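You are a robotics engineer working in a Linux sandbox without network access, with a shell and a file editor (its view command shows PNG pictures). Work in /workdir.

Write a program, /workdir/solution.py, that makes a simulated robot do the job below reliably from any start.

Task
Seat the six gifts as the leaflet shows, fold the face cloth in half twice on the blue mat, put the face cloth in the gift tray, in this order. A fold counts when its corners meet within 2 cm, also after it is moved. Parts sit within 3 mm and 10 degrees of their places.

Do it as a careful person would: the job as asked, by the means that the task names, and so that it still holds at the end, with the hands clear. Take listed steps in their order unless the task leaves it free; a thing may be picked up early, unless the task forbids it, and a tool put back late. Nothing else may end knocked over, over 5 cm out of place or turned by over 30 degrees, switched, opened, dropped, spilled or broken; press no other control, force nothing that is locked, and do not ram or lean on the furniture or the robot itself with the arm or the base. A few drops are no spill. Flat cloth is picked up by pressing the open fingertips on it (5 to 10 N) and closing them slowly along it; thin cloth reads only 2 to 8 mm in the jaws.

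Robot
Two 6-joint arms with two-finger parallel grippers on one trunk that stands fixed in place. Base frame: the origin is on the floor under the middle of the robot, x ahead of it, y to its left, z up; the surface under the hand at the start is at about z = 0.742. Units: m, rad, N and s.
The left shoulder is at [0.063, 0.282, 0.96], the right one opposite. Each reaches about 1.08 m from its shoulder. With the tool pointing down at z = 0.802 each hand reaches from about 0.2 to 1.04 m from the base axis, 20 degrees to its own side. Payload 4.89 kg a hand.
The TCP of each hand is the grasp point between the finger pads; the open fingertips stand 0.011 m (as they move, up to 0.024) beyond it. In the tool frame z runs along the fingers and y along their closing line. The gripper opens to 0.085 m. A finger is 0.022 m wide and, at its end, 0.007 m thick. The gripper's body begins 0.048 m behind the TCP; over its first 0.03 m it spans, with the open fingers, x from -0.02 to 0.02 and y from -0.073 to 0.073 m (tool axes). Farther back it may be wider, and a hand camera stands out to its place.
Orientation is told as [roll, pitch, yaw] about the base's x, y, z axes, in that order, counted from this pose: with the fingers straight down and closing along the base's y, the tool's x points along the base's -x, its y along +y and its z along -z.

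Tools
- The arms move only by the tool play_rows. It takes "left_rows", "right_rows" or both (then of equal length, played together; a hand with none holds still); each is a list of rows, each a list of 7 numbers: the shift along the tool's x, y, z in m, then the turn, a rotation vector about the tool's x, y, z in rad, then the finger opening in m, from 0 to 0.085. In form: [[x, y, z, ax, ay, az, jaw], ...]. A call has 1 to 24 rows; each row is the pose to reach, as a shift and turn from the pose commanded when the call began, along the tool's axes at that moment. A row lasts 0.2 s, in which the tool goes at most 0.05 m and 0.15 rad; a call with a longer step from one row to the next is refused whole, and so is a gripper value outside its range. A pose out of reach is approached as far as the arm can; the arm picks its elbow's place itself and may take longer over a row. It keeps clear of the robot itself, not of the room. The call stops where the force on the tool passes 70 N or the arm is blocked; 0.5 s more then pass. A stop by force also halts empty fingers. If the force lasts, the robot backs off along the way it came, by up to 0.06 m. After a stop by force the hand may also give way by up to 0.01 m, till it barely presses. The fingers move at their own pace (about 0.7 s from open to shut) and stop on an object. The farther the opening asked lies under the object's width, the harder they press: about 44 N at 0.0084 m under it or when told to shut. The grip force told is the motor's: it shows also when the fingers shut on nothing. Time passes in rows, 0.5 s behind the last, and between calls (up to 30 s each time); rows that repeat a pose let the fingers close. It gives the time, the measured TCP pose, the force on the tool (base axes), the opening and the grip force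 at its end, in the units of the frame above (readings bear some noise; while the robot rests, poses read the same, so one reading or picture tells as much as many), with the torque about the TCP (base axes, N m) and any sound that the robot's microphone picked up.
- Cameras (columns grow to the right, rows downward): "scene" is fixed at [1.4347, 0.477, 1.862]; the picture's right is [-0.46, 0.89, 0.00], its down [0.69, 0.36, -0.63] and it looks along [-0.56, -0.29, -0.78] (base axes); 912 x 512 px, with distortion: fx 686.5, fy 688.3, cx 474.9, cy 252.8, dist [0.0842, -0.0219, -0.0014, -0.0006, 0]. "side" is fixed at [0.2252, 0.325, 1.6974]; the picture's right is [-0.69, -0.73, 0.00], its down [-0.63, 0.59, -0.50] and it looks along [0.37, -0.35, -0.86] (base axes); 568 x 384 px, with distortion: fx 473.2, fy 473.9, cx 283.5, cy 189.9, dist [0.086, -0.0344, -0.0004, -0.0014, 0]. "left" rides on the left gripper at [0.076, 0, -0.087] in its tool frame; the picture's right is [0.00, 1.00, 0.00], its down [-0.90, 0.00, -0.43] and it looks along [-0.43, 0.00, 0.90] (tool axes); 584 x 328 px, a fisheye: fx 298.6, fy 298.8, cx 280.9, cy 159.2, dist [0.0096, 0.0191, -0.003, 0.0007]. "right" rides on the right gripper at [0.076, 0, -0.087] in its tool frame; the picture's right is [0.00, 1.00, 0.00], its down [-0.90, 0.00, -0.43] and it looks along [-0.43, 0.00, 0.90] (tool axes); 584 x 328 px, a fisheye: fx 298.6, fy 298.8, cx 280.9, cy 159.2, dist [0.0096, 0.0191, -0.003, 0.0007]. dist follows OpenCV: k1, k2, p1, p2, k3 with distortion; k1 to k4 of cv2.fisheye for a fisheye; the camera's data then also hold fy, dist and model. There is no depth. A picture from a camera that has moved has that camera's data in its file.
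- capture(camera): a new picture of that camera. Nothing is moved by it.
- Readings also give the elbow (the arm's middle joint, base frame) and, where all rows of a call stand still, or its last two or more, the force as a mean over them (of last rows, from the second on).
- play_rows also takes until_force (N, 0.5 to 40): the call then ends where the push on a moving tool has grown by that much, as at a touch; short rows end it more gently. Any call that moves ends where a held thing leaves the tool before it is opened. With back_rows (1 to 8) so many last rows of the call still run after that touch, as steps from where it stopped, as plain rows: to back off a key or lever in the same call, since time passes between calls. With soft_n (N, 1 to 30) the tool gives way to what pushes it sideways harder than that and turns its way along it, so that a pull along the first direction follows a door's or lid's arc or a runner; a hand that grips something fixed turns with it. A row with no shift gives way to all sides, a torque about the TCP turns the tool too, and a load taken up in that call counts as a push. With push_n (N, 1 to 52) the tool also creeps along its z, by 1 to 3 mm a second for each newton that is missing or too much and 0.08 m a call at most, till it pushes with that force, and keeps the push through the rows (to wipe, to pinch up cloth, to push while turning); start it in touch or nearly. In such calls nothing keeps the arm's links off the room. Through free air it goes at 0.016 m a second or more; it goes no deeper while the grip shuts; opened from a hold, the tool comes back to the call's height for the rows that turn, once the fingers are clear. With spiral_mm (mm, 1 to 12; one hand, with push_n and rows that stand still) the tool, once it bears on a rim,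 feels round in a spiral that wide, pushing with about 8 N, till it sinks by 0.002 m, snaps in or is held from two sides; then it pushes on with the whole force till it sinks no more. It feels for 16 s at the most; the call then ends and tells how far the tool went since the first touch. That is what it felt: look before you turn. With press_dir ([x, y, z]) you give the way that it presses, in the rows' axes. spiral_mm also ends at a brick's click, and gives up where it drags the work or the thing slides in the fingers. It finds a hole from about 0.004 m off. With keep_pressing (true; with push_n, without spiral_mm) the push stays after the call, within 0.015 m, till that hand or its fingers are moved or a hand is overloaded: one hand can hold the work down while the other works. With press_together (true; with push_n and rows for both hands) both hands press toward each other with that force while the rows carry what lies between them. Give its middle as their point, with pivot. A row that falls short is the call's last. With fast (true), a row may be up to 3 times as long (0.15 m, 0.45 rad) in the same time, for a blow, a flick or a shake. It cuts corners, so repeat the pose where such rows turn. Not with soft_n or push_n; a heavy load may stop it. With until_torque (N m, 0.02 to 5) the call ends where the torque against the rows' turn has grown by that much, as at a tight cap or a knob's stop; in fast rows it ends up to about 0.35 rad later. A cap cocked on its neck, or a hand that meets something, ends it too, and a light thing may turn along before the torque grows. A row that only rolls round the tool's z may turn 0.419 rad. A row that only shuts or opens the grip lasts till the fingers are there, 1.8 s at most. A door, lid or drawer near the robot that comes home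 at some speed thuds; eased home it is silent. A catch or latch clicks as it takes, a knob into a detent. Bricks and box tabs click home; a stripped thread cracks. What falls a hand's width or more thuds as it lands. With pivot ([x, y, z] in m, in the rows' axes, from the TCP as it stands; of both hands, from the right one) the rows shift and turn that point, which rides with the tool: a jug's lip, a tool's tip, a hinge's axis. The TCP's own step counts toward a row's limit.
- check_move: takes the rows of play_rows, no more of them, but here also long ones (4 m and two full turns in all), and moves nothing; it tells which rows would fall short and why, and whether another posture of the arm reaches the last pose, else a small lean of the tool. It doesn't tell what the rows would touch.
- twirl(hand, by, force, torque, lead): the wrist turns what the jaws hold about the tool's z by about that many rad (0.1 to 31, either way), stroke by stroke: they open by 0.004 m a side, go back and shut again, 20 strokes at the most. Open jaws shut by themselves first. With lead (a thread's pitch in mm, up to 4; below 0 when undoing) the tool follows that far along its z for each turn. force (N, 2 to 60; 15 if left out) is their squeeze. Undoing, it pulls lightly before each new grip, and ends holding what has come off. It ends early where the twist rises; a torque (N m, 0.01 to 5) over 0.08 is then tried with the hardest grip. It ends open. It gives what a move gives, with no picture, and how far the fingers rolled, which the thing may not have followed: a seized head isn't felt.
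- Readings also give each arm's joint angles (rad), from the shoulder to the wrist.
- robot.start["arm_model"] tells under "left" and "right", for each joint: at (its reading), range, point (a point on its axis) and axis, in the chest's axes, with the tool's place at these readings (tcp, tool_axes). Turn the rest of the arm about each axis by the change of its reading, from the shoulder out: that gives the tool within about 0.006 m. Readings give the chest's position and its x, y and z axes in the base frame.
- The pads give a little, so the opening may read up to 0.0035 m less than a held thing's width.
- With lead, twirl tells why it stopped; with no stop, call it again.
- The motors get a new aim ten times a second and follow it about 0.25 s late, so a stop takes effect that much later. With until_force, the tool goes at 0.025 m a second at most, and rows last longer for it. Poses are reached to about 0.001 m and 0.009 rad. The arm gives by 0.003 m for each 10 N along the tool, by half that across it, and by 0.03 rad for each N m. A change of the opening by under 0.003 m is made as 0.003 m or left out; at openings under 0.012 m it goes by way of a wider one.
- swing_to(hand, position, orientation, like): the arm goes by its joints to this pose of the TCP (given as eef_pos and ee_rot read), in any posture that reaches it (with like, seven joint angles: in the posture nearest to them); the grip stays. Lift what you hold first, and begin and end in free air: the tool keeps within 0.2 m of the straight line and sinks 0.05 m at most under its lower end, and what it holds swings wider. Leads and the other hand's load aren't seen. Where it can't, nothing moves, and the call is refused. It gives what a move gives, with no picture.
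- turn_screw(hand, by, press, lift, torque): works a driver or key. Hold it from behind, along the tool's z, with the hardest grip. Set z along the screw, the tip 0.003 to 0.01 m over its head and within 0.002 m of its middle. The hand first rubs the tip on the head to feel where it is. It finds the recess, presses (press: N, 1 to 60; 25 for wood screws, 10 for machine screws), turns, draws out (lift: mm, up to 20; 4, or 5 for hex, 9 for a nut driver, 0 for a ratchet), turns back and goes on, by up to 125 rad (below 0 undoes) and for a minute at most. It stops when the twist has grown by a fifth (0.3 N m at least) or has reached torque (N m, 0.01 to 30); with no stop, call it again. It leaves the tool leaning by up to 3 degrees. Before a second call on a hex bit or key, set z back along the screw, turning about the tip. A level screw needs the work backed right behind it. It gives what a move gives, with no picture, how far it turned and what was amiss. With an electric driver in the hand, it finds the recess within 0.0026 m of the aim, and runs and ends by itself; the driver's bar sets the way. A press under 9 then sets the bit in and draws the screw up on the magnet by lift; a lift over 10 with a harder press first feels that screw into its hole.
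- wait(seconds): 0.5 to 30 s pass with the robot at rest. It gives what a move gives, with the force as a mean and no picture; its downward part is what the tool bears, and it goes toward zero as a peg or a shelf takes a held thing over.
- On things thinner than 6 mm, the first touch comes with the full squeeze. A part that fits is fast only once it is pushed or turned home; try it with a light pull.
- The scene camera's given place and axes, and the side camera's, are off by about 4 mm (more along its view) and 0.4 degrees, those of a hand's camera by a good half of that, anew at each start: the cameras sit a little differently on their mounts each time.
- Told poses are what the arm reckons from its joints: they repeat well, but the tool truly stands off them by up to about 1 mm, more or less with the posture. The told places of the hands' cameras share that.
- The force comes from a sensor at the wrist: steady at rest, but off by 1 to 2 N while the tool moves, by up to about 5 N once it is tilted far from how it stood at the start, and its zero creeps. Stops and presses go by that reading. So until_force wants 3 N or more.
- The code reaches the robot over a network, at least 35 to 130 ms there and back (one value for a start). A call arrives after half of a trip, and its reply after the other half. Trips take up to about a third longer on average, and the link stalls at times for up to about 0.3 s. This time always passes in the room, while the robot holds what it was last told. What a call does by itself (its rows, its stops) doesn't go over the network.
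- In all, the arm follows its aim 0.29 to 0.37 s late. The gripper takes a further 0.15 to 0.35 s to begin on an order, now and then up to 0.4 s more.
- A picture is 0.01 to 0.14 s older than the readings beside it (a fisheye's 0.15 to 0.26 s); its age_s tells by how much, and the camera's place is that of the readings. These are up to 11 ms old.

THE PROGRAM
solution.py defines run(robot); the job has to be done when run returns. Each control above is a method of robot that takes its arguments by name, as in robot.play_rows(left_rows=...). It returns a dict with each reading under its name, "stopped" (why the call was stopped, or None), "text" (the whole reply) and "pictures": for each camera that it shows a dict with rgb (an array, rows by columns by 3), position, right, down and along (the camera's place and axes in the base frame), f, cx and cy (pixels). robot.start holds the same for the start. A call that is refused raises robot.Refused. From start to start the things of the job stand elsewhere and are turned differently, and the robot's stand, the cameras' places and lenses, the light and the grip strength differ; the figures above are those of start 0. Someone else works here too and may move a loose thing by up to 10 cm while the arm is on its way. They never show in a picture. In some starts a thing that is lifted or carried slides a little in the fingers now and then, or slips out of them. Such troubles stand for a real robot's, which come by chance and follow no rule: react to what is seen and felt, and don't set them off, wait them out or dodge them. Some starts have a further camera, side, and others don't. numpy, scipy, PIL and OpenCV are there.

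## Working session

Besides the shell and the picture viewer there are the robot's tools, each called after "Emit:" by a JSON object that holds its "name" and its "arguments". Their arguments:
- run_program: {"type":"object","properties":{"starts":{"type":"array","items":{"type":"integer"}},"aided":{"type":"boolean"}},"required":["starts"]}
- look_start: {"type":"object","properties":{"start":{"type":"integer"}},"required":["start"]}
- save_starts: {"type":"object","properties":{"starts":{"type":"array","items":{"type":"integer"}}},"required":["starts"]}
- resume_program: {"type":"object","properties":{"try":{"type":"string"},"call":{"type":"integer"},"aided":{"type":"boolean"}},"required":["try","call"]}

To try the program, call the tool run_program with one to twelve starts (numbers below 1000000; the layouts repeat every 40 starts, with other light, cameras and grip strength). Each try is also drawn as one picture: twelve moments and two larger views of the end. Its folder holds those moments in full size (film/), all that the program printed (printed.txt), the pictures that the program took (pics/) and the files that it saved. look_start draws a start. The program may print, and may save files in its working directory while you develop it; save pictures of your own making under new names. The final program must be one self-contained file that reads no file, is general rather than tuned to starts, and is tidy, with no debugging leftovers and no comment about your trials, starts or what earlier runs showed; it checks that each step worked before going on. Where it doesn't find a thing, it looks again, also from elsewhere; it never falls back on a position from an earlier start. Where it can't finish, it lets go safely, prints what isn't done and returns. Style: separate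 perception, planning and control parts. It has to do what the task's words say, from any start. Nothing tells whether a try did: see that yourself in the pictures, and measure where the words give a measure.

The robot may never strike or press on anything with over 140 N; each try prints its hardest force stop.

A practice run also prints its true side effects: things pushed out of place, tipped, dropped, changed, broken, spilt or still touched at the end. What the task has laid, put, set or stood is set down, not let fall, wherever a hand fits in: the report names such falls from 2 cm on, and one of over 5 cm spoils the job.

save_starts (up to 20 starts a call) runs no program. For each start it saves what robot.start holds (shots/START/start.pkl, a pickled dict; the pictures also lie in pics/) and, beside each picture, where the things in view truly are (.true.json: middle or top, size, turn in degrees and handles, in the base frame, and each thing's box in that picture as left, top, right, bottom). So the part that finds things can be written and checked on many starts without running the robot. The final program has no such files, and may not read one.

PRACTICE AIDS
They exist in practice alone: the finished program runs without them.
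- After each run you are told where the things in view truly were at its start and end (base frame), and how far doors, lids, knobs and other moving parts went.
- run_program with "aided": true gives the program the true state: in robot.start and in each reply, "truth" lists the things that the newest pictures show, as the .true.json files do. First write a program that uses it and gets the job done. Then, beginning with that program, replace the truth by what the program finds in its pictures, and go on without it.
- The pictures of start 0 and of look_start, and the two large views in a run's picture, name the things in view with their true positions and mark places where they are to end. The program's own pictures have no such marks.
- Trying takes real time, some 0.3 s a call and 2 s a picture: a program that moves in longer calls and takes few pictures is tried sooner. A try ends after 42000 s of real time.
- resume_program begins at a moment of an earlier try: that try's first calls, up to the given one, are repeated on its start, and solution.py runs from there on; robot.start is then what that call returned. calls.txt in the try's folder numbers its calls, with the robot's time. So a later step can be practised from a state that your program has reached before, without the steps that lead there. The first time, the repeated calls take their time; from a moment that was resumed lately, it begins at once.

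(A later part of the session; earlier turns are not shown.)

Emit:
{"name": "run_program", "arguments": {"starts": [560,561,562,563,564,566,567,568,569,570,571,572], "aided": true}}

```text
start 560: the program ran to its end; ended at 1821 s after 806 calls; force stops 0; side effects: none; picture: runs/066_start560/film.png
truly, at the start (base frame, m): gift tray middle [0.443, 0.038, 0.759], turned 172.0 degrees; face cream jar middle [0.683, -0.199, 0.76], turned -101.0 degrees; serum bottle middle [0.699, -0.042, 0.754], turned 9.0 degrees; eye cream pot middle [0.701, 0.15, 0.756], turned -114.0 degrees; lip balm pot middle [0.564, -0.177, 0.756], turned 61.0 degrees; guest soap middle [0.459, -0.174, 0.754], turned -32.0 degrees; guest soap middle [0.695, 0.071, 0.754], turned -1.0 degrees; face cloth middle [0.935, -0.052, 0.767], its own corners [[1.011, -0.029, 0.745], [0.892, -0.06, 0.748], [0.819, -0.072, 0.745], [0.959, -0.112, 0.75]], 23% lying open; blue mat top [0.664, -0.048, 0.742], turned 172.0 degrees; gift tray top [0.435, -0.014, 0.746], turned 172.0 degrees; gift leaflet middle [0.596, -0.383, 0.873], turned 177.0 degrees; boxed perfume middle [0.739, -0.653, 0.925], turned 89.0 degrees
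truly, at the end (base frame, m): gift tray middle [0.444, 0.038, 0.759], turned 172.0 degrees; face cream jar middle [0.526, 0.115, 0.784], turned -109.0 degrees; serum bottle middle [0.472, 0.124, 0.778], turned 172.0 degrees; eye cream pot middle [0.422, 0.105, 0.78], turned -125.0 degrees; lip balm pot middle [0.43, 0.156, 0.78], turned 53.0 degrees; guest soap middle [0.377, 0.112, 0.778], turned -8.0 degrees; guest soap middle [0.384, 0.162, 0.778], turned -8.0 degrees; face cloth middle [0.43, -0.024, 0.761], its own corners [[0.369, -0.059, 0.756], [0.353, -0.067, 0.753], [0.37, -0.068, 0.768], [0.368, -0.077, 0.753]], 26% lying open; blue mat top [0.664, -0.048, 0.742], turned 172.0 degrees; gift tray top [0.436, -0.014, 0.746], turned 172.0 degrees; gift leaflet middle [0.596, -0.383, 0.873], turned 177.0 degrees
truly, parts that move: mailer right inner wall turns from 90 (shut) to 0 (open) degrees: 0 at the start, 0 to 0 on the way, 0 at the end; mailer right wall top turns from 90 (shut) to 0 (open) degrees: 0 at the start, 0 to 0 on the way, 0 at the end; mailer right front ear turns from 90 (shut) to 0 (open) degrees: -0 at the start, -0 to -0 on the way, -0 at the end; mailer right outer wall turns from 90 (shut) to 0 (open) degrees: -0 at the start, -0 to -0 on the way, -0 at the end
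Done: the six gifts are seated, and the face cloth lies folded twice in the tray.

start 561: the program ran to its end; ended at 1848 s after 782 calls; force stops 0; side effects: none; picture: runs/066_start561/film.png
truly, at the start (base frame, m): gift tray middle [0.368, 0.004, 0.759], turned -171.0 degrees; face cream jar middle [0.558, -0.081, 0.76], turned 60.0 degrees; serum bottle middle [0.708, 0.085, 0.754], turned 97.0 degrees; eye cream pot middle [0.593, 0.104, 0.756], turned -176.0 degrees; lip balm pot middle [0.745, -0.14, 0.756], turned -174.0 degrees; guest soap middle [0.607, 0.002, 0.754], turned 160.0 degrees; guest soap middle [0.516, 0.036, 0.754], turned 63.0 degrees; face cloth middle [0.885, 0.034, 0.765], its own corners [[0.942, 0.079, 0.745], [0.849, -0.002, 0.748], [0.792, -0.042, 0.745], [0.95, 0.006, 0.762]], 24% lying open; blue mat top [0.619, 0.003, 0.742], turned -173.0 degrees; gift tray top [0.376, -0.048, 0.746], turned -171.0 degrees; gift leaflet middle [0.573, -0.351, 0.873], turned -173.0 degrees; boxed perfume middle [0.846, -0.563, 0.925], turned 104.0 degrees
truly, at the end (base frame, m): gift tray middle [0.363, 0.002, 0.759], turned -174.0 degrees; face cream jar middle [0.423, 0.096, 0.784], turned 73.0 degrees; serum bottle middle [0.369, 0.091, 0.778], turned -175.0 degrees; eye cream pot middle [0.326, 0.061, 0.78], turned -168.0 degrees; lip balm pot middle [0.321, 0.113, 0.78], turned -163.0 degrees; guest soap middle [0.28, 0.056, 0.778], turned -174.0 degrees; guest soap middle [0.275, 0.106, 0.778], turned 5.0 degrees; face cloth middle [0.372, -0.047, 0.762], its own corners [[0.42, 0.03, 0.756], [0.423, 0.013, 0.765], [0.415, 0.004, 0.749], [0.409, 0.023, 0.752]], 24% lying open; blue mat top [0.619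, 0.003, 0.742], turned -173.0 degrees; gift tray top [0.368, -0.051, 0.746], turned -174.0 degrees; gift leaflet middle [0.573, -0.351, 0.873], turned -173.0 degrees
truly, parts that move: mailer right inner wall turns from 90 (shut) to 0 (open) degrees: 0 at the start, 0 to 0 on the way, 0 at the end; mailer right wall top turns from 90 (shut) to 0 (open) degrees: 0 at the start, 0 to 0 on the way, 0 at the end; mailer right back ear turns from 90 (shut) to 0 (open) degrees: 0 at the start, 0 to 0 on the way, 0 at the end; mailer right lid wing turns from 90 (shut) to 0 (open) degrees: 0 at the start, 0 to 0 on the way, 0 at the end; mailer right outer wall turns from 90 (shut) to 0 (open) degrees: -0 at the start, -0 to -0 on the way, -0 at the end; mailer right front ear turns from 90 (shut) to 0 (open) degrees: -0 at the start, -0 to -0 on the way, -0 at the end
Done: the six gifts are seated, and the face cloth lies folded twice in the tray.

start 562: the program ran to its end; ended at 1861 s after 791 calls; force stops 0; side effects: none; picture: runs/066_start562/film.png
truly, at the start (base frame, m): gift tray middle [0.445, -0.188, 0.759], turned 165.0 degrees; face cream jar middle [0.595, -0.355, 0.76], turned -42.0 degrees; serum bottle middle [0.625, -0.269, 0.754], turned -98.0 degrees; eye cream pot middle [0.739, -0.052, 0.756], turned 3.0 degrees; lip balm pot middle [0.679, -0.405, 0.756], turned 57.0 degrees; guest soap middle [0.678, -0.209, 0.754], turned 23.0 degrees; guest soap middle [0.721, -0.329, 0.754], turned 123.0 degrees; face cloth middle [0.925, -0.289, 0.767], its own corners [[1.0, -0.268, 0.745], [0.88, -0.298, 0.748], [0.806, -0.303, 0.745], [0.953, -0.346, 0.745]], 23% lying open; blue mat top [0.659, -0.224, 0.742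], turned 167.0 degrees; gift tray top [0.431, -0.239, 0.746], turned 165.0 degrees; gift leaflet middle [0.469, -0.519, 0.873], turned 167.0 degrees; boxed perfume middle [0.678, -0.833, 0.925], turned 84.0 degrees
truly, at the end (base frame, m): gift tray middle [0.446, -0.188, 0.759], turned 165.0 degrees; face cream jar middle [0.537, -0.121, 0.784], turned -27.0 degrees; serum bottle middle [0.484, -0.107, 0.778], turned 164.0 degrees; eye cream pot middle [0.432, -0.119, 0.78], turned 18.0 degrees; lip balm pot middle [0.446, -0.07, 0.78], turned 71.0 degrees; guest soap middle [0.388, -0.107, 0.778], turned -16.0 degrees; guest soap middle [0.401, -0.058, 0.778], turned 165.0 degrees; face cloth middle [0.811, -0.304, 0.751], its own corners [[0.878, -0.383, 0.749], [0.698, -0.428, 0.745], [0.93, -0.337, 0.745], [0.862, -0.138, 0.755]], 51% lying open; blue mat top [0.659, -0.224, 0.742], turned 167.0 degrees; gift tray top [0.432, -0.239, 0.746], turned 165.0 degrees; gift leaflet middle [0.469, -0.519, 0.873], turned 167.0 degrees
truly, parts that move: mailer right inner wall turns from 90 (shut) to 0 (open) degrees: 0 at the start, 0 to 0 on the way, 0 at the end; mailer right wall top turns from 90 (shut) to 0 (open) degrees: 0 at the start, 0 to 0 on the way, 0 at the end; mailer right back ear turns from 90 (shut) to 0 (open) degrees: 0 at the start, 0 to 0 on the way, 0 at the end; mailer right outer wall turns from 90 (shut) to 0 (open) degrees: -0 at the start, -0 to -0 on the way, -0 at the end; mailer right lid wing turns from 90 (shut) to 0 (open) degrees: 0 at the start, 0 to 0 on the way, 0 at the end
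Stopped: time.
Not done: the face cloth does not lie folded twice in the tray.

start 563: the program ran to its end; ended at 1679 s after 687 calls; force stops 0; side effects: none; picture: runs/066_start563/film.png
truly, at the start (base frame, m): gift tray middle [0.447, -0.052, 0.759], turned 166.0 degrees; face cream jar middle [0.71, -0.041, 0.76], turned 74.0 degrees; serum bottle middle [0.599, -0.111, 0.754], turned -8.0 degrees; eye cream pot middle [0.715, 0.038, 0.756], turned 50.0 degrees; lip balm pot middle [0.748, -0.204, 0.756], turned -62.0 degrees; guest soap middle [0.668, -0.119, 0.754], turned -171.0 degrees; guest soap middle [0.809, 0.041, 0.754], turned -91.0 degrees; face cloth middle [0.937, -0.096, 0.768], its own corners [[1.009, -0.063, 0.745], [0.897, -0.12, 0.748], [0.835, -0.141, 0.745], [0.984, -0.139, 0.762]], 23% lying open; blue mat top [0.69, -0.09, 0.742], turned 167.0 degrees; gift tray top [0.434, -0.104, 0.746], turned 166.0 degrees; gift leaflet middle [0.459, -0.395, 0.873], turned 167.0 degrees; boxed perfume middle [0.705, -0.7, 0.925], turned 83.0 degrees; boxed perfume middle [0.777, -0.716, 0.925], turned 81.0 degrees; boxed perfume middle [0.687, -0.771, 0.925], turned 81.0 degrees
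truly, at the end (base frame, m): gift tray middle [0.447, -0.053, 0.759], turned 166.0 degrees; face cream jar middle [0.536, 0.017, 0.784], turned 62.0 degrees; serum bottle middle [0.483, 0.029, 0.778], turned 166.0 degrees; eye cream pot middle [0.431, 0.017, 0.78], turned 36.0 degrees; lip balm pot middle [0.443, 0.065, 0.78], turned -76.0 degrees; guest soap middle [0.387, 0.027, 0.778], turned 166.0 degrees; guest soap middle [0.399, 0.075, 0.778], turned -13.0 degrees; face cloth middle [0.44, -0.109, 0.762], its own corners [[0.469, -0.192, 0.763], [0.467, -0.193, 0.757], [0.464, -0.19, 0.749], [0.478, -0.174, 0.766]], 24% lying open; blue mat top [0.69, -0.09, 0.742], turned 167.0 degrees; gift tray top [0.435, -0.104, 0.746], turned 166.0 degrees; gift leaflet middle [0.459, -0.395, 0.873], turned 167.0 degrees
truly, parts that move: mailer right inner wall turns from 90 (shut) to 0 (open) degrees: 0 at the start, 0 to 0 on the way, 0 at the end; mailer right wall top turns from 90 (shut) to 0 (open) degrees: 0 at the start, 0 to 0 on the way, 0 at the end; mailer right outer wall turns from 90 (shut) to 0 (open) degrees: -0 at the start, -0 to -0 on the way, -0 at the end; mailer right front ear turns from 90 (shut) to 0 (open) degrees: -0 at the start, -0 to -0 on the way, -0 at the end; mailer right back ear turns from 90 (shut) to 0 (open) degrees: 0 at the start, 0 to 0 on the way, 0 at the end; mailer right lid wing turns from 90 (shut) to 0 (open) degrees: 0 at the start, 0 to 0 on the way, 0 at the end
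Done: the six gifts are seated, and the face cloth lies folded twice in the tray.

start 564: the program ran to its end; ended at 1888 s after 756 calls; force stops 1, the hardest at 96 N; side effects: none; picture: runs/066_start564/film.png
truly, at the start (base frame, m): gift tray middle [0.476, 0.057, 0.759], turned 174.0 degrees; face cream jar middle [0.707, 0.147, 0.76], turned 21.0 degrees; serum bottle middle [0.618, -0.075, 0.754], turned -33.0 degrees; eye cream pot middle [0.651, -0.215, 0.756], turned 37.0 degrees; lip balm pot middle [0.75, -0.098, 0.756], turned -149.0 degrees; guest soap middle [0.706, 0.011, 0.754], turned 146.0 degrees; guest soap middle [0.787, 0.07, 0.754], turned -45.0 degrees; face cloth middle [0.932, -0.08, 0.767], its own corners [[0.998, -0.037, 0.745], [0.89, -0.101, 0.747], [0.835, -0.127, 0.745], [0.978, -0.135, 0.745]], 23% lying open; blue mat top [0.71, -0.028, 0.742], turned 173.0 degrees; gift tray top [0.47, 0.004, 0.746], turned 174.0 degrees; gift leaflet middle [0.633, -0.36, 0.873], turned 175.0 degrees
truly, at the end (base frame, m): gift tray middle [0.479, 0.057, 0.759], turned 174.0 degrees; face cream jar middle [0.557, 0.137, 0.784], turned 14.0 degrees; serum bottle middle [0.503, 0.142, 0.778], turned 174.0 degrees; eye cream pot middle [0.454, 0.122, 0.78], turned 31.0 degrees; lip balm pot middle [0.46, 0.174, 0.78], turned -154.0 degrees; guest soap middle [0.408, 0.127, 0.778], turned 173.0 degrees; guest soap middle [0.414, 0.178, 0.778], turned -6.0 degrees; face cloth middle [0.477, 0.004, 0.761], its own corners [[0.524, -0.056, 0.754], [0.522, -0.054, 0.749], [0.537, -0.053, 0.765], [0.53, -0.065, 0.761]], 26% lying open; blue mat top [0.71, -0.028, 0.742], turned 173.0 degrees; gift tray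 top [0.473, 0.004, 0.746], turned 174.0 degrees; gift leaflet middle [0.633, -0.36, 0.873], turned 175.0 degrees
truly, parts that move: mailer right inner wall turns from 90 (shut) to 0 (open) degrees: 0 at the start, 0 to 0 on the way, 0 at the end; mailer right wall top turns from 90 (shut) to 0 (open) degrees: 0 at the start, 0 to 0 on the way, 0 at the end; mailer right outer wall turns from 90 (shut) to 0 (open) degrees: -0 at the start, -0 to -0 on the way, -0 at the end; mailer right front ear turns from 90 (shut) to 0 (open) degrees: -0 at the start, -0 to -0 on the way, -0 at the end
Done: the six gifts are seated, and the face cloth lies folded twice in the tray.

start 566: the program ran to its end; ended at 1704 s after 729 calls; force stops 0; side effects: none; picture: runs/066_start566/film.png
truly, at the start (base frame, m): gift tray middle [0.409, 0.045, 0.759], turned 179.0 degrees; face cream jar middle [0.517, -0.207, 0.76], turned -168.0 degrees; serum bottle middle [0.708, 0.077, 0.754], turned 67.0 degrees; eye cream pot middle [0.706, -0.158, 0.756], turned -94.0 degrees; lip balm pot middle [0.673, -0.03, 0.756], turned 79.0 degrees; guest soap middle [0.558, -0.079, 0.754], turned 83.0 degrees; guest soap middle [0.581, 0.122, 0.754], turned 143.0 degrees; face cloth middle [0.896, -0.019, 0.77], its own corners [[0.972, -0.011, 0.745], [0.851, -0.031, 0.746], [0.773, -0.022, 0.745], [0.938, -0.064, 0.771]], 23% lying open; blue mat top [0.648, -0.041, 0.742], turned 175.0 degrees; gift tray top [0.408, -0.007, 0.746], turned 179.0 degrees; gift leaflet middle [0.535, -0.368, 0.873], turned 174.0 degrees
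truly, at the end (base frame, m): gift tray middle [0.411, 0.049, 0.759], turned 177.0 degrees; face cream jar middle [0.485, 0.134, 0.784], turned -172.0 degrees; serum bottle middle [0.431, 0.137, 0.778], turned 177.0 degrees; eye cream pot middle [0.383, 0.114, 0.78], turned -97.0 degrees; lip balm pot middle [0.386, 0.165, 0.78], turned 78.0 degrees; guest soap middle [0.338, 0.116, 0.778], turned -3.0 degrees; guest soap middle [0.34, 0.166, 0.778], turned 177.0 degrees; face cloth middle [0.403, -0.01, 0.761], its own corners [[0.349, -0.08, 0.76], [0.347, -0.079, 0.754], [0.344, -0.076, 0.749], [0.351, -0.063, 0.769]], 25% lying open; blue mat top [0.648, -0.041, 0.742], turned 175.0 degrees; gift tray top [0.409, -0.004, 0.746], turned 177.0 degrees; gift leaflet middle [0.535, -0.368, 0.873], turned 174.0 degrees
truly, parts that move: mailer right inner wall turns from 90 (shut) to 0 (open) degrees: 0 at the start, 0 to 0 on the way, 0 at the end; mailer right wall top turns from 90 (shut) to 0 (open) degrees: 0 at the start, 0 to 0 on the way, 0 at the end; mailer right lid wing turns from 90 (shut) to 0 (open) degrees: 0 at the start, 0 to 0 on the way, 0 at the end; mailer right back ear turns from 90 (shut) to 0 (open) degrees: 0 at the start, 0 to 0 on the way, 0 at the end
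Done: the six gifts are seated, and the face cloth lies folded twice in the tray.

start 567: the program ran to its end; ended at 1948 s after 832 calls; force stops 0; side effects: none; picture: runs/066_start567/film.png
truly, at the start (base frame, m): gift tray middle [0.448, -0.148, 0.759], turned 166.0 degrees; face cream jar middle [0.508, -0.357, 0.76], turned -4.0 degrees; serum bottle middle [0.7, -0.169, 0.754], turned -10.0 degrees; eye cream pot middle [0.818, -0.156, 0.756], turned 164.0 degrees; lip balm pot middle [0.601, -0.169, 0.756], turned 123.0 degrees; guest soap middle [0.592, -0.252, 0.754], turned -164.0 degrees; guest soap middle [0.647, -0.081, 0.754], turned -162.0 degrees; face cloth middle [0.87, -0.251, 0.767], its own corners [[0.942, -0.248, 0.745], [0.824, -0.261, 0.747], [0.761, -0.278, 0.745], [0.905, -0.299, 0.778]], 24% lying open; blue mat top [0.696, -0.226, 0.742], turned 167.0 degrees; gift tray top [0.435, -0.2, 0.746], turned 166.0 degrees; gift leaflet middle [0.581, -0.558, 0.873], turned 166.0 degrees
truly, at the end (base frame, m): gift tray middle [0.447, -0.146, 0.759], turned 165.0 degrees; face cream jar middle [0.536, -0.079, 0.784], turned 11.0 degrees; serum bottle middle [0.483, -0.064, 0.778], turned 165.0 degrees; eye cream pot middle [0.433, -0.076, 0.78], turned 149.0 degrees; lip balm pot middle [0.446, -0.028, 0.78], turned 107.0 degrees; guest soap middle [0.389, -0.064, 0.778], turned 165.0 degrees; guest soap middle [0.402, -0.017, 0.778], turned 165.0 degrees; face cloth middle [0.772, -0.278, 0.759], its own corners [[0.688, -0.368, 0.752], [0.831, -0.325, 0.766], [0.833, -0.271, 0.751], [0.685, -0.318, 0.745]], 35% lying open; blue mat top [0.696, -0.226, 0.742], turned 167.0 degrees; gift tray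 top [0.433, -0.197, 0.746], turned 165.0 degrees; gift leaflet middle [0.581, -0.558, 0.873], turned 166.0 degrees
truly, parts that move: mailer right inner wall turns from 90 (shut) to 0 (open) degrees: 0 at the start, 0 to 0 on the way, 0 at the end; mailer right wall top turns from 90 (shut) to 0 (open) degrees: 0 at the start, 0 to 0 on the way, 0 at the end; mailer right back ear turns from 90 (shut) to 0 (open) degrees: 0 at the start, 0 to 0 on the way, 0 at the end; mailer right outer wall turns from 90 (shut) to 0 (open) degrees: -0 at the start, -0 to -0 on the way, -0 at the end
Stopped: time.
Not done: the face cloth does not lie folded twice in the tray.

start 568: the program ran to its end; ended at 1741 s after 725 calls; force stops 0; side effects: none; picture: runs/066_start568/film.png
truly, at the start (base frame, m): gift tray middle [0.404, 0.022, 0.759], turned 179.0 degrees; face cream jar middle [0.522, -0.214, 0.76], turned 105.0 degrees; serum bottle middle [0.583, -0.064, 0.754], turned -17.0 degrees; eye cream pot middle [0.628, -0.199, 0.756], turned -36.0 degrees; lip balm pot middle [0.657, -0.051, 0.756], turned -145.0 degrees; guest soap middle [0.729, -0.195, 0.754], turned -173.0 degrees; guest soap middle [0.663, 0.08, 0.754], turned 0.0 degrees; face cloth middle [0.861, 0.026, 0.768], its own corners [[0.936, 0.036, 0.745], [0.816, 0.018, 0.745], [0.738, 0.017, 0.745], [0.904, -0.023, 0.773]], 24% lying open; blue mat top [0.642, -0.04, 0.742], turned 177.0 degrees; gift tray top [0.404, -0.031, 0.746], turned 179.0 degrees; gift leaflet middle [0.505, -0.372, 0.873], turned 173.0 degrees
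truly, at the end (base frame, m): gift tray middle [0.407, 0.022, 0.759], turned 177.0 degrees; face cream jar middle [0.481, 0.106, 0.784], turned 103.0 degrees; serum bottle middle [0.426, 0.109, 0.778], turned 177.0 degrees; eye cream pot middle [0.379, 0.086, 0.78], turned -36.0 degrees; lip balm pot middle [0.382, 0.138, 0.78], turned -148.0 degrees; guest soap middle [0.333, 0.089, 0.778], turned 177.0 degrees; guest soap middle [0.336, 0.139, 0.778], turned -3.0 degrees; face cloth middle [0.409, -0.028, 0.76], its own corners [[0.35, -0.09, 0.755], [0.349, -0.081, 0.749], [0.344, -0.071, 0.771], [0.341, -0.085, 0.754]], 26% lying open; blue mat top [0.642, -0.04, 0.742], turned 177.0 degrees; gift tray top [0.405, -0.031, 0.746], turned 177.0 degrees; gift leaflet middle [0.505, -0.372, 0.873], turned 173.0 degrees
truly, parts that move: mailer right inner wall turns from 90 (shut) to 0 (open) degrees: 0 at the start, 0 to 0 on the way, 0 at the end; mailer right wall top turns from 90 (shut) to 0 (open) degrees: 0 at the start, 0 to 0 on the way, 0 at the end; mailer right outer wall turns from 90 (shut) to 0 (open) degrees: -0 at the start, -0 to -0 on the way, -0 at the end; mailer right front ear turns from 90 (shut) to 0 (open) degrees: -0 at the start, -0 to -0 on the way, -0 at the end; mailer right back ear turns from 90 (shut) to 0 (open) degrees: 0 at the start, 0 to 0 on the way, 0 at the end; mailer right lid wing turns from 90 (shut) to 0 (open) degrees: 0 at the start, 0 to 0 on the way, 0 at the end
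Done: the six gifts are seated, and the face cloth lies folded twice in the tray.

start 569: the program ran to its end; ended at 1957 s after 790 calls; force stops 0; side effects: none; picture: runs/066_start569/film.png
truly, at the start (base frame, m): gift tray middle [0.388, -0.255, 0.759], turned -169.0 degrees; face cream jar middle [0.57, -0.236, 0.76], turned 121.0 degrees; serum bottle middle [0.677, -0.272, 0.754], turned -20.0 degrees; eye cream pot middle [0.665, -0.17, 0.756], turned 137.0 degrees; lip balm pot middle [0.567, -0.435, 0.756], turned 41.0 degrees; guest soap middle [0.712, -0.357, 0.754], turned -18.0 degrees; guest soap middle [0.589, -0.358, 0.754], turned 156.0 degrees; face cloth middle [0.861, -0.187, 0.767], its own corners [[0.896, -0.123, 0.745], [0.842, -0.235, 0.747], [0.804, -0.292, 0.745], [0.921, -0.187, 0.776]], 24% lying open; blue mat top [0.629, -0.273, 0.742], turned -174.0 degrees; gift tray top [0.398, -0.307, 0.746], turned -169.0 degrees; gift leaflet middle [0.66, -0.608, 0.873], turned -174.0 degrees; boxed perfume middle [0.84, -0.845, 0.925], turned 102.0 degrees
truly, at the end (base frame, m): gift tray middle [0.391, -0.251, 0.759], turned -173.0 degrees; face cream jar middle [0.447, -0.154, 0.784], turned 128.0 degrees; serum bottle middle [0.395, -0.161, 0.778], turned -173.0 degrees; eye cream pot middle [0.352, -0.192, 0.78], turned 146.0 degrees; lip balm pot middle [0.345, -0.142, 0.78], turned 51.0 degrees; guest soap middle [0.306, -0.198, 0.778], turned 7.0 degrees; guest soap middle [0.3, -0.149, 0.778], turned -173.0 degrees; face cloth middle [0.393, -0.304, 0.761], its own corners [[0.447, -0.234, 0.754], [0.443, -0.244, 0.749], [0.446, -0.251, 0.77], [0.447, -0.236, 0.76]], 27% lying open;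 blue mat top [0.629, -0.273, 0.742], turned -174.0 degrees; gift tray top [0.398, -0.303, 0.746], turned -173.0 degrees
truly, parts that move: mailer right inner wall turns from 90 (shut) to 0 (open) degrees: 0 at the start, 0 to 0 on the way, 0 at the end; mailer right wall top turns from 90 (shut) to 0 (open) degrees: 0 at the start, 0 to 0 on the way, 0 at the end; mailer right outer wall turns from 90 (shut) to 0 (open) degrees: -0 at the start, -0 to -0 on the way, -0 at the end; mailer right back ear turns from 90 (shut) to 0 (open) degrees: 0 at the start, 0 to 0 on the way, 0 at the end
Done: the six gifts are seated, and the face cloth lies folded twice in the tray.

start 570: the program ran to its end; ended at 1832 s after 770 calls; force stops 0; side effects: none; picture: runs/066_start570/film.png
truly, at the start (base frame, m): gift tray middle [0.46, -0.222, 0.759], turned 170.0 degrees; face cream jar middle [0.688, -0.451, 0.76], turned 178.0 degrees; serum bottle middle [0.646, -0.182, 0.754], turned 110.0 degrees; eye cream pot middle [0.636, -0.101, 0.756], turned 70.0 degrees; lip balm pot middle [0.679, -0.301, 0.756], turned 89.0 degrees; guest soap middle [0.578, -0.446, 0.754], turned -135.0 degrees; guest soap middle [0.572, -0.019, 0.754], turned -33.0 degrees; face cloth middle [0.9, -0.324, 0.766], its own corners [[0.96, -0.297, 0.745], [0.855, -0.348, 0.746], [0.799, -0.379, 0.745], [0.945, -0.369, 0.78]], 24% lying open; blue mat top [0.662, -0.254, 0.742], turned 169.0 degrees; gift tray top [0.451, -0.274, 0.746], turned 170.0 degrees; gift leaflet middle [0.508, -0.583, 0.873], turned 170.0 degrees; boxed perfume middle [0.696, -0.862, 0.925], turned 85.0 degrees; boxed perfume middle [0.768, -0.876, 0.925], turned 83.0 degrees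; boxed perfume middle [0.681, -0.934, 0.925], turned 83.0 degrees
truly, at the end (base frame, m): gift tray middle [0.46, -0.222, 0.759], turned 170.0 degrees; face cream jar middle [0.544, -0.147, 0.784], turned -162.0 degrees; serum bottle middle [0.49, -0.138, 0.778], turned 170.0 degrees; eye cream pot middle [0.44, -0.154, 0.78], turned 60.0 degrees; lip balm pot middle [0.449, -0.105, 0.78], turned 79.0 degrees; guest soap middle [0.395, -0.147, 0.778], turned 170.0 degrees; guest soap middle [0.404, -0.098, 0.778], turned -10.0 degrees; face cloth middle [0.753, -0.251, 0.745], its own corners [[0.625, -0.379, 0.745], [0.63, -0.123, 0.745], [0.884, -0.124, 0.752], [0.883, -0.377, 0.745]], 100% lying open; blue mat top [0.662, -0.254, 0.742], turned 169.0 degrees; gift tray top [0.451, -0.275, 0.746], turned 170.0 degrees; gift leaflet middle [0.508, -0.583, 0.873], turned 170.0 degrees
truly, parts that move: mailer right inner wall turns from 90 (shut) to 0 (open) degrees: 0 at the start, 0 to 0 on the way, 0 at the end; mailer right wall top turns from 90 (shut) to 0 (open) degrees: 0 at the start, 0 to 0 on the way, 0 at the end; mailer right back ear turns from 90 (shut) to 0 (open) degrees: 0 at the start, 0 to 0 on the way, 0 at the end; mailer right lid wing turns from 90 (shut) to 0 (open) degrees: 0 at the start, 0 to 0 on the way, 0 at the end; mailer right outer wall turns from 90 (shut) to 0 (open) degrees: -0 at the start, -0 to -0 on the way, -0 at the end
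Stopped: time.
Not done: the face cloth does not lie folded twice in the tray.

start 571: the program ran to its end; ended at 1915 s after 785 calls; force stops 0; side effects: none; picture: runs/066_start571/film.png
truly, at the start (base frame, m): gift tray middle [0.411, 0.072, 0.759], turned 166.0 degrees; face cream jar middle [0.618, -0.084, 0.76], turned -116.0 degrees; serum bottle middle [0.737, 0.098, 0.754], turned -153.0 degrees; eye cream pot middle [0.672, 0.165, 0.756], turned -160.0 degrees; lip balm pot middle [0.699, -0.045, 0.756], turned 35.0 degrees; guest soap middle [0.619, 0.053, 0.754], turned 9.0 degrees; guest soap middle [0.664, -0.188, 0.754], turned -138.0 degrees; face cloth middle [0.843, -0.095, 0.766], its own corners [[0.915, -0.065, 0.745], [0.799, -0.102, 0.746], [0.733, -0.115, 0.745], [0.866, -0.164, 0.745]], 23% lying open; blue mat top [0.649, -0.01, 0.742], turned 170.0 degrees; gift tray top [0.398, 0.02, 0.746], turned 166.0 degrees; gift leaflet middle [0.58, -0.349, 0.873], turned 166.0 degrees; boxed perfume middle [0.699, -0.617, 0.925], turned 87.0 degrees
truly, at the end (base frame, m): gift tray middle [0.414, 0.073, 0.759], turned 165.0 degrees; face cream jar middle [0.504, 0.141, 0.784], turned -132.0 degrees; serum bottle middle [0.451, 0.155, 0.778], turned 165.0 degrees; eye cream pot middle [0.4, 0.142, 0.78], turned -175.0 degrees; lip balm pot middle [0.413, 0.191, 0.78], turned 21.0 degrees; guest soap middle [0.356, 0.154, 0.778], turned -15.0 degrees; guest soap middle [0.369, 0.203, 0.778], turned 165.0 degrees; face cloth middle [0.402, 0.026, 0.761], its own corners [[0.338, -0.016, 0.749], [0.335, -0.012, 0.771], [0.331, -0.016, 0.762], [0.327, -0.019, 0.756]], 25% lying open; blue mat top [0.649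, -0.01, 0.742], turned 170.0 degrees; gift tray top [0.4, 0.022, 0.746], turned 165.0 degrees; gift leaflet middle [0.58, -0.349, 0.873], turned 166.0 degrees; boxed perfume middle [0.699, -0.617, 0.925], turned 87.0 degrees
truly, parts that move: mailer right inner wall turns from 90 (shut) to 0 (open) degrees: 0 at the start, 0 to 0 on the way, 0 at the end; mailer right wall top turns from 90 (shut) to 0 (open) degrees: 0 at the start, 0 to 0 on the way, 0 at the end; mailer right outer wall turns from 90 (shut) to 0 (open) degrees: -0 at the start, -0 to -0 on the way, -0 at the end; mailer right front ear turns from 90 (shut) to 0 (open) degrees: -0 at the start, -0 to -0 on the way, -0 at the end; mailer right back ear turns from 90 (shut) to 0 (open) degrees: 0 at the start, 0 to 0 on the way, 0 at the end; mailer right lid wing turns from 90 (shut) to 0 (open) degrees: 0 at the start, 0 to 0 on the way, 0 at the end
Done: the six gifts are seated, and the face cloth lies folded twice in the tray.

start 572: the program ran to its end; ended at 1861 s after 770 calls; force stops 0; side effects: none; picture: runs/066_start572/film.png
truly, at the start (base frame, m): gift tray middle [0.441, 0.103, 0.759], turned -176.0 degrees; face cream jar middle [0.655, 0.274, 0.76], turned -22.0 degrees; serum bottle middle [0.76, -0.015, 0.754], turned -12.0 degrees; eye cream pot middle [0.484, 0.313, 0.756], turned 114.0 degrees; lip balm pot middle [0.618, 0.107, 0.756], turned 166.0 degrees; guest soap middle [0.687, -0.028, 0.754], turned 65.0 degrees; guest soap middle [0.616, 0.177, 0.754], turned -180.0 degrees; face cloth middle [0.893, 0.249, 0.771], its own corners [[0.947, 0.3, 0.745], [0.865, 0.208, 0.747], [0.814, 0.17, 0.745], [0.953, 0.222, 0.759]],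 23% lying open; blue mat top [0.669, 0.142, 0.742], turned -169.0 degrees; gift tray top [0.445, 0.05, 0.746], turned -176.0 degrees; gift leaflet middle [0.672, -0.212, 0.873], turned -172.0 degrees
truly, at the end (base frame, m): gift tray middle [0.441, 0.103, 0.759], turned -177.0 degrees; face cream jar middle [0.506, 0.195, 0.784], turned -19.0 degrees; serum bottle middle [0.452, 0.193, 0.778], turned -176.0 degrees; eye cream pot middle [0.407, 0.165, 0.78], turned 119.0 degrees; lip balm pot middle [0.404, 0.216, 0.78], turned 170.0 degrees; guest soap middle [0.361, 0.163, 0.778], turned 3.0 degrees; guest soap middle [0.359, 0.213, 0.778], turned -177.0 degrees; face cloth middle [0.749, 0.193, 0.749], its own corners [[0.605, 0.212, 0.745], [0.751, 0.335, 0.745], [0.925, 0.173, 0.745], [0.713, 0.04, 0.745]], 78% lying open; blue mat top [0.669, 0.142, 0.742], turned -169.0 degrees; gift tray top [0.444, 0.05, 0.746], turned -177.0 degrees
truly, parts that move: mailer right inner wall turns from 90 (shut) to 0 (open) degrees: 0 at the start, 0 to 0 on the way, 0 at the end; mailer right wall top turns from 90 (shut) to 0 (open) degrees: 0 at the start, 0 to 0 on the way, 0 at the end; mailer right outer wall turns from 90 (shut) to 0 (open) degrees: -0 at the start, -0 to -0 on the way, -0 at the end; mailer right back ear turns from 90 (shut) to 0 (open) degrees: 0 at the start, 0 to 0 on the way, 0 at the end
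Stopped: time.
Not done: the face cloth does not lie folded twice in the tray.
```

```bash
cd /workdir && python t/stage.py 066 2>&1 | tail -60; grep -n "STOP" runs/066_start564/log.txt | head
```

```text
VAR A
pre      n3 al [ 2.5  2.  -3.5] [1.1 4.9 4.3] ac [9.9 9.8 0.7] [1.8 6.4 3.7] z [ 3.   9.3 14.  21.7] S [11.9 13.3 16.4 18.2] <18 0.67 <20 1.00 3d 0.33
shut     n3 al [-1.4 -3.5 -6. ] [2.3 0.9 1.3] ac [-12.  -15.   -9.4] [4.  5.3 4.8] z [ 7.3 22.7 37.7 43.7] S [12.8 15.6 18.4 20.1] <18 0.67 <20 0.67 3d 0.00
laid     n3 al [  0.7 -75.9 -74.8] [  4.5 101.1  97.8] ac [ 5.8 -0.5 12.3] [ 5.1  8.1 12.2] z [10.3 29.  45.3 41.7] S [ 15.   16.6 125.4 190.7] <18 0.67 <20 0.67 3d 0.00
end      n3 al [2.8 3.5 4.4] [0.9 3.  4.8] ac [ 3.  12.7  9.6] [ 4.6  7.7 11.4] z [10.  15.  30.3 26. ] S [ 13.7  18.4 129.3 195.8] <18 0.33 <20 0.67 3d 0.33
pat      n3 al [0.4 0.6 0.5] [0.7 0.6 0.7] ac [1.5 1.8 1.1] [2.1 2.5 2.5] z [ 8.7 13.  27.3 23.7] S [ 14.   17.9 129.  195.7] <18 0.67 <20 0.67 3d 0.33
total    n3 al [  2.5 -75.4 -76. ] [  3.5 105.  102.8] ac [-1.7 -1.  13.6] [ 5.2  3.5 21.3] z [ 8.7 13.  27.3 23.7] S [ 14.   17.9 129.  195.7] <18 0.67 <20 0.67 3d 0.33
touch ('F', [3.4, 4.6, 5.6]) ('w', [85.3, 85.3, 85.3]) ('g', [0.2, 0.5, 0.6])
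shut ('F', [5.7, 7.4, 7.9]) ('w', [20.0, 20.4, 21.1]) ('g', [3.8, 3.9, 4.8])
laid ('F', [1.2, 1.4, 2.9]) ('w', [19.1, 19.2, 19.5]) ('g', [0.3, 0.4, 1.0])
VAR B
pre      n7 al [ 6.4  5.8 -3.7] [2.6 2.3 2.3] ac [9.6 8.7 1.9] [1.6 4.5 2.3] z [ 3.3  8.6 13.7 25.3] S [13.  14.1 16.8 18. ] <18 0.71 <20 1.00 3d 0.00
shut     n7 al [-1.8 -2.8 -3.4] [2.  2.2 3.6] ac [-7.7 -5.7 -1.2] [3.7 3.7 2.5] z [ 2.9 13.3 24.7 36.4] S [12.5 13.6 14.6 15.9] <18 1.00 <20 1.00 3d 0.00
laid     n7 al [  0.3   0.2 -16.9] [ 0.9  1.3 33.4] ac [  0.5  -0.4 -14.6] [ 0.9  1.3 36.5] z [ 7.9 19.9 31.7 43.4] S [15.3 17.7 21.8 76.4] <18 0.57 <20 0.71 3d 0.00
end      n7 al [1.4 0.5 2.7] [ 2.9  9.9 11.9] ac [ 1.1  4.  -2.7] [ 4.   8.5 12.5] z [ 7.4 13.  21.4 33.7] S [13.1 15.1 25.1 80.5] <18 0.57 <20 0.57 3d 0.00
pat      n7 al [0.4 0.3 0.4] [0.9 0.5 0.6] ac [ 0.8  0.3 -0.5] [0.8 0.9 1.3] z [ 7.4 12.3 18.4 31. ] S [14.7 17.  24.7 80.5] <18 0.57 <20 0.71 3d 0.00
total    n7 al [  0.3  -1.8 -17.2] [ 3.6 11.4 45.7] ac [ -5.3  -1.8 -18.9] [ 4.3  5.6 26.2] z [ 7.4 12.3 18.4 31. ] S [14.7 17.  24.7 80.5] <18 0.57 <20 0.71 3d 0.00
touch ('F', [2.6, 3.7, 4.9]) ('w', [85.3, 85.3, 85.6]) ('g', [0.1, 0.4, 1.5])
shut ('F', [4.0, 6.5, 7.2]) ('w', [11.5, 12.4, 14.6]) ('g', [2.4, 4.6, 5.5])
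laid ('F', [0.2, 0.7, 1.1]) ('w', [10.6, 11.9, 13.9]) ('g', [1.2, 2.4, 2.6])
VAR C
pre      n12 al [ 5.8  5.2 -3.2] [2.6 2.8 2.2] ac [ 8.2 10.5  1.4] [2.9 6.7 5.1] z [ 3.3  9.7 15.2 23. ] S [12.9 14.8 17.2 21.6] <18 0.75 <20 0.83 3d 0.25
shut     n12 al [-1.8 -3.8 -5.6] [1.9 1.7 1.4] ac [ 2.   2.5 -2.2] [0.7 1.1 2.8] z [ 3.2 10.1 15.8 24.3] S [17.4 19.2 20.8 21.2] <18 0.33 <20 0.67 3d 0.00
laid     n12 al [-4.   0.2  1.8] [8.9 9.7 8.7] ac [-3.3 -1.3 -2.6] [9.  7.7 8.3] z [ 8.1 14.6 18.3 26.2] S [20.  20.9 24.8 27.3] <18 0.17 <20 0.25 3d 0.00
end      n12 al [ 0.4  0.6 -0.4] [0.8 1.1 1. ] ac [-0.2 -0.4  0.1] [0.6 1.3 1.2] z [ 8.  14.8 18.8 26.9] S [18.9 21.1 25.1 26.9] <18 0.17 <20 0.33 3d 0.00
pat      n12 al [-0.2  0.4  0.1] [0.5 1.5 0.8] ac [ 0.1  0.1 -0.1] [0.8 1.7 1.1] z [ 7.6 13.9 19.2 25.8] S [18.3 21.2 25.1 26.4] <18 0.17 <20 0.33 3d 0.00
total    n12 al [-5.6 -2.6 -4.1] [8.6 9.3 9.3] ac [-1.4  0.8 -4.7] [8.7 7.9 8.4] z [ 7.6 13.9 19.2 25.8] S [18.3 21.2 25.1 26.4] <18 0.17 <20 0.33 3d 0.00
touch ('F', [5.4, 8.2, 10.7]) ('w', [85.3, 85.6, 85.7]) ('g', [0.3, 1.0, 2.0])
shut ('F', [10.0, 13.6, 18.1]) ('w', [12.4, 13.4, 14.8]) ('g', [21.1, 28.1, 40.0])
laid ('F', [0.4, 1.0, 1.7]) ('w', [12.0, 12.8, 13.7]) ('g', [19.2, 26.0, 37.8])
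VAR D
pre      n9 al [ 4.9  5.  -4.4] [2.5 3.  1.2] ac [ 9.9 11.7  0.3] [3.4 5.4 3.1] z [ 3.2  8.8 15.9 22.7] S [15.2 16.3 18.  20.8] <18 0.67 <20 0.78 3d 0.22
shut     n9 al [-0.9 -1.8 -2.3] [2.3 3.6 2.7] ac [-8.5 -9.1 -0.1] [3.6 4.9 2.1] z [ 6.3 16.7 24.  34.4] S [ 9.5 11.7 13.  14.5] <18 1.00 <20 1.00 3d 0.11
laid     n9 al [ 0.2  0.5 -0.6] [0.7 0.9 1.1] ac [-0.2 -0.5  0. ] [1.  0.7 0.6] z [14.4 26.3 34.  44.8] S [10.3 11.3 14.4 15.3] <18 1.00 <20 1.00 3d 0.00
end      n9 al [0.7 3.2 6.5] [1.6 3.  3.9] ac [ 5.6  5.6 -3.7] [4.2 5.9 9.6] z [ 9.  14.6 21.6 30. ] S [16.  17.5 18.7 18.9] <18 0.67 <20 1.00 3d 0.00
pat      n9 al [0.5 0.4 0.7] [1.  0.8 1.3] ac [-0.1 -0.2 -1.1] [1.  1.2 1.3] z [ 8.6 12.8 18.8 27. ] S [17.  17.7 19.7 20.2] <18 0.67 <20 0.89 3d 0.11
total    n9 al [0.5 2.3 4.4] [1.8 2.9 3. ] ac [-3.3 -4.2 -4.8] [ 5.6  8.3 10.2] z [ 8.6 12.8 18.8 27. ] S [17.  17.7 19.7 20.2] <18 0.67 <20 0.89 3d 0.11
touch ('F', [2.0, 3.6, 5.4]) ('w', [85.0, 85.3, 85.5]) ('g', [0.4, 0.6, 1.0])
shut ('F', [4.7, 7.7, 9.0]) ('w', [6.7, 8.0, 8.6]) ('g', [18.5, 21.7, 24.1])
laid ('F', [-0.1, 0.4, 1.0]) ('w', [6.5, 7.5, 8.1]) ('g', [17.5, 20.8, 22.5])
41:[176 t423] STOP stopped in row 3 (left hand): the force on the tool passed its limit at 96 N (the readings are from after the stop); the commanded pose is now the measured one
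83:[322 t779] STOP stopped in row 16 (right hand): the held thing left the tool; the commanded pose is now the measured one
```

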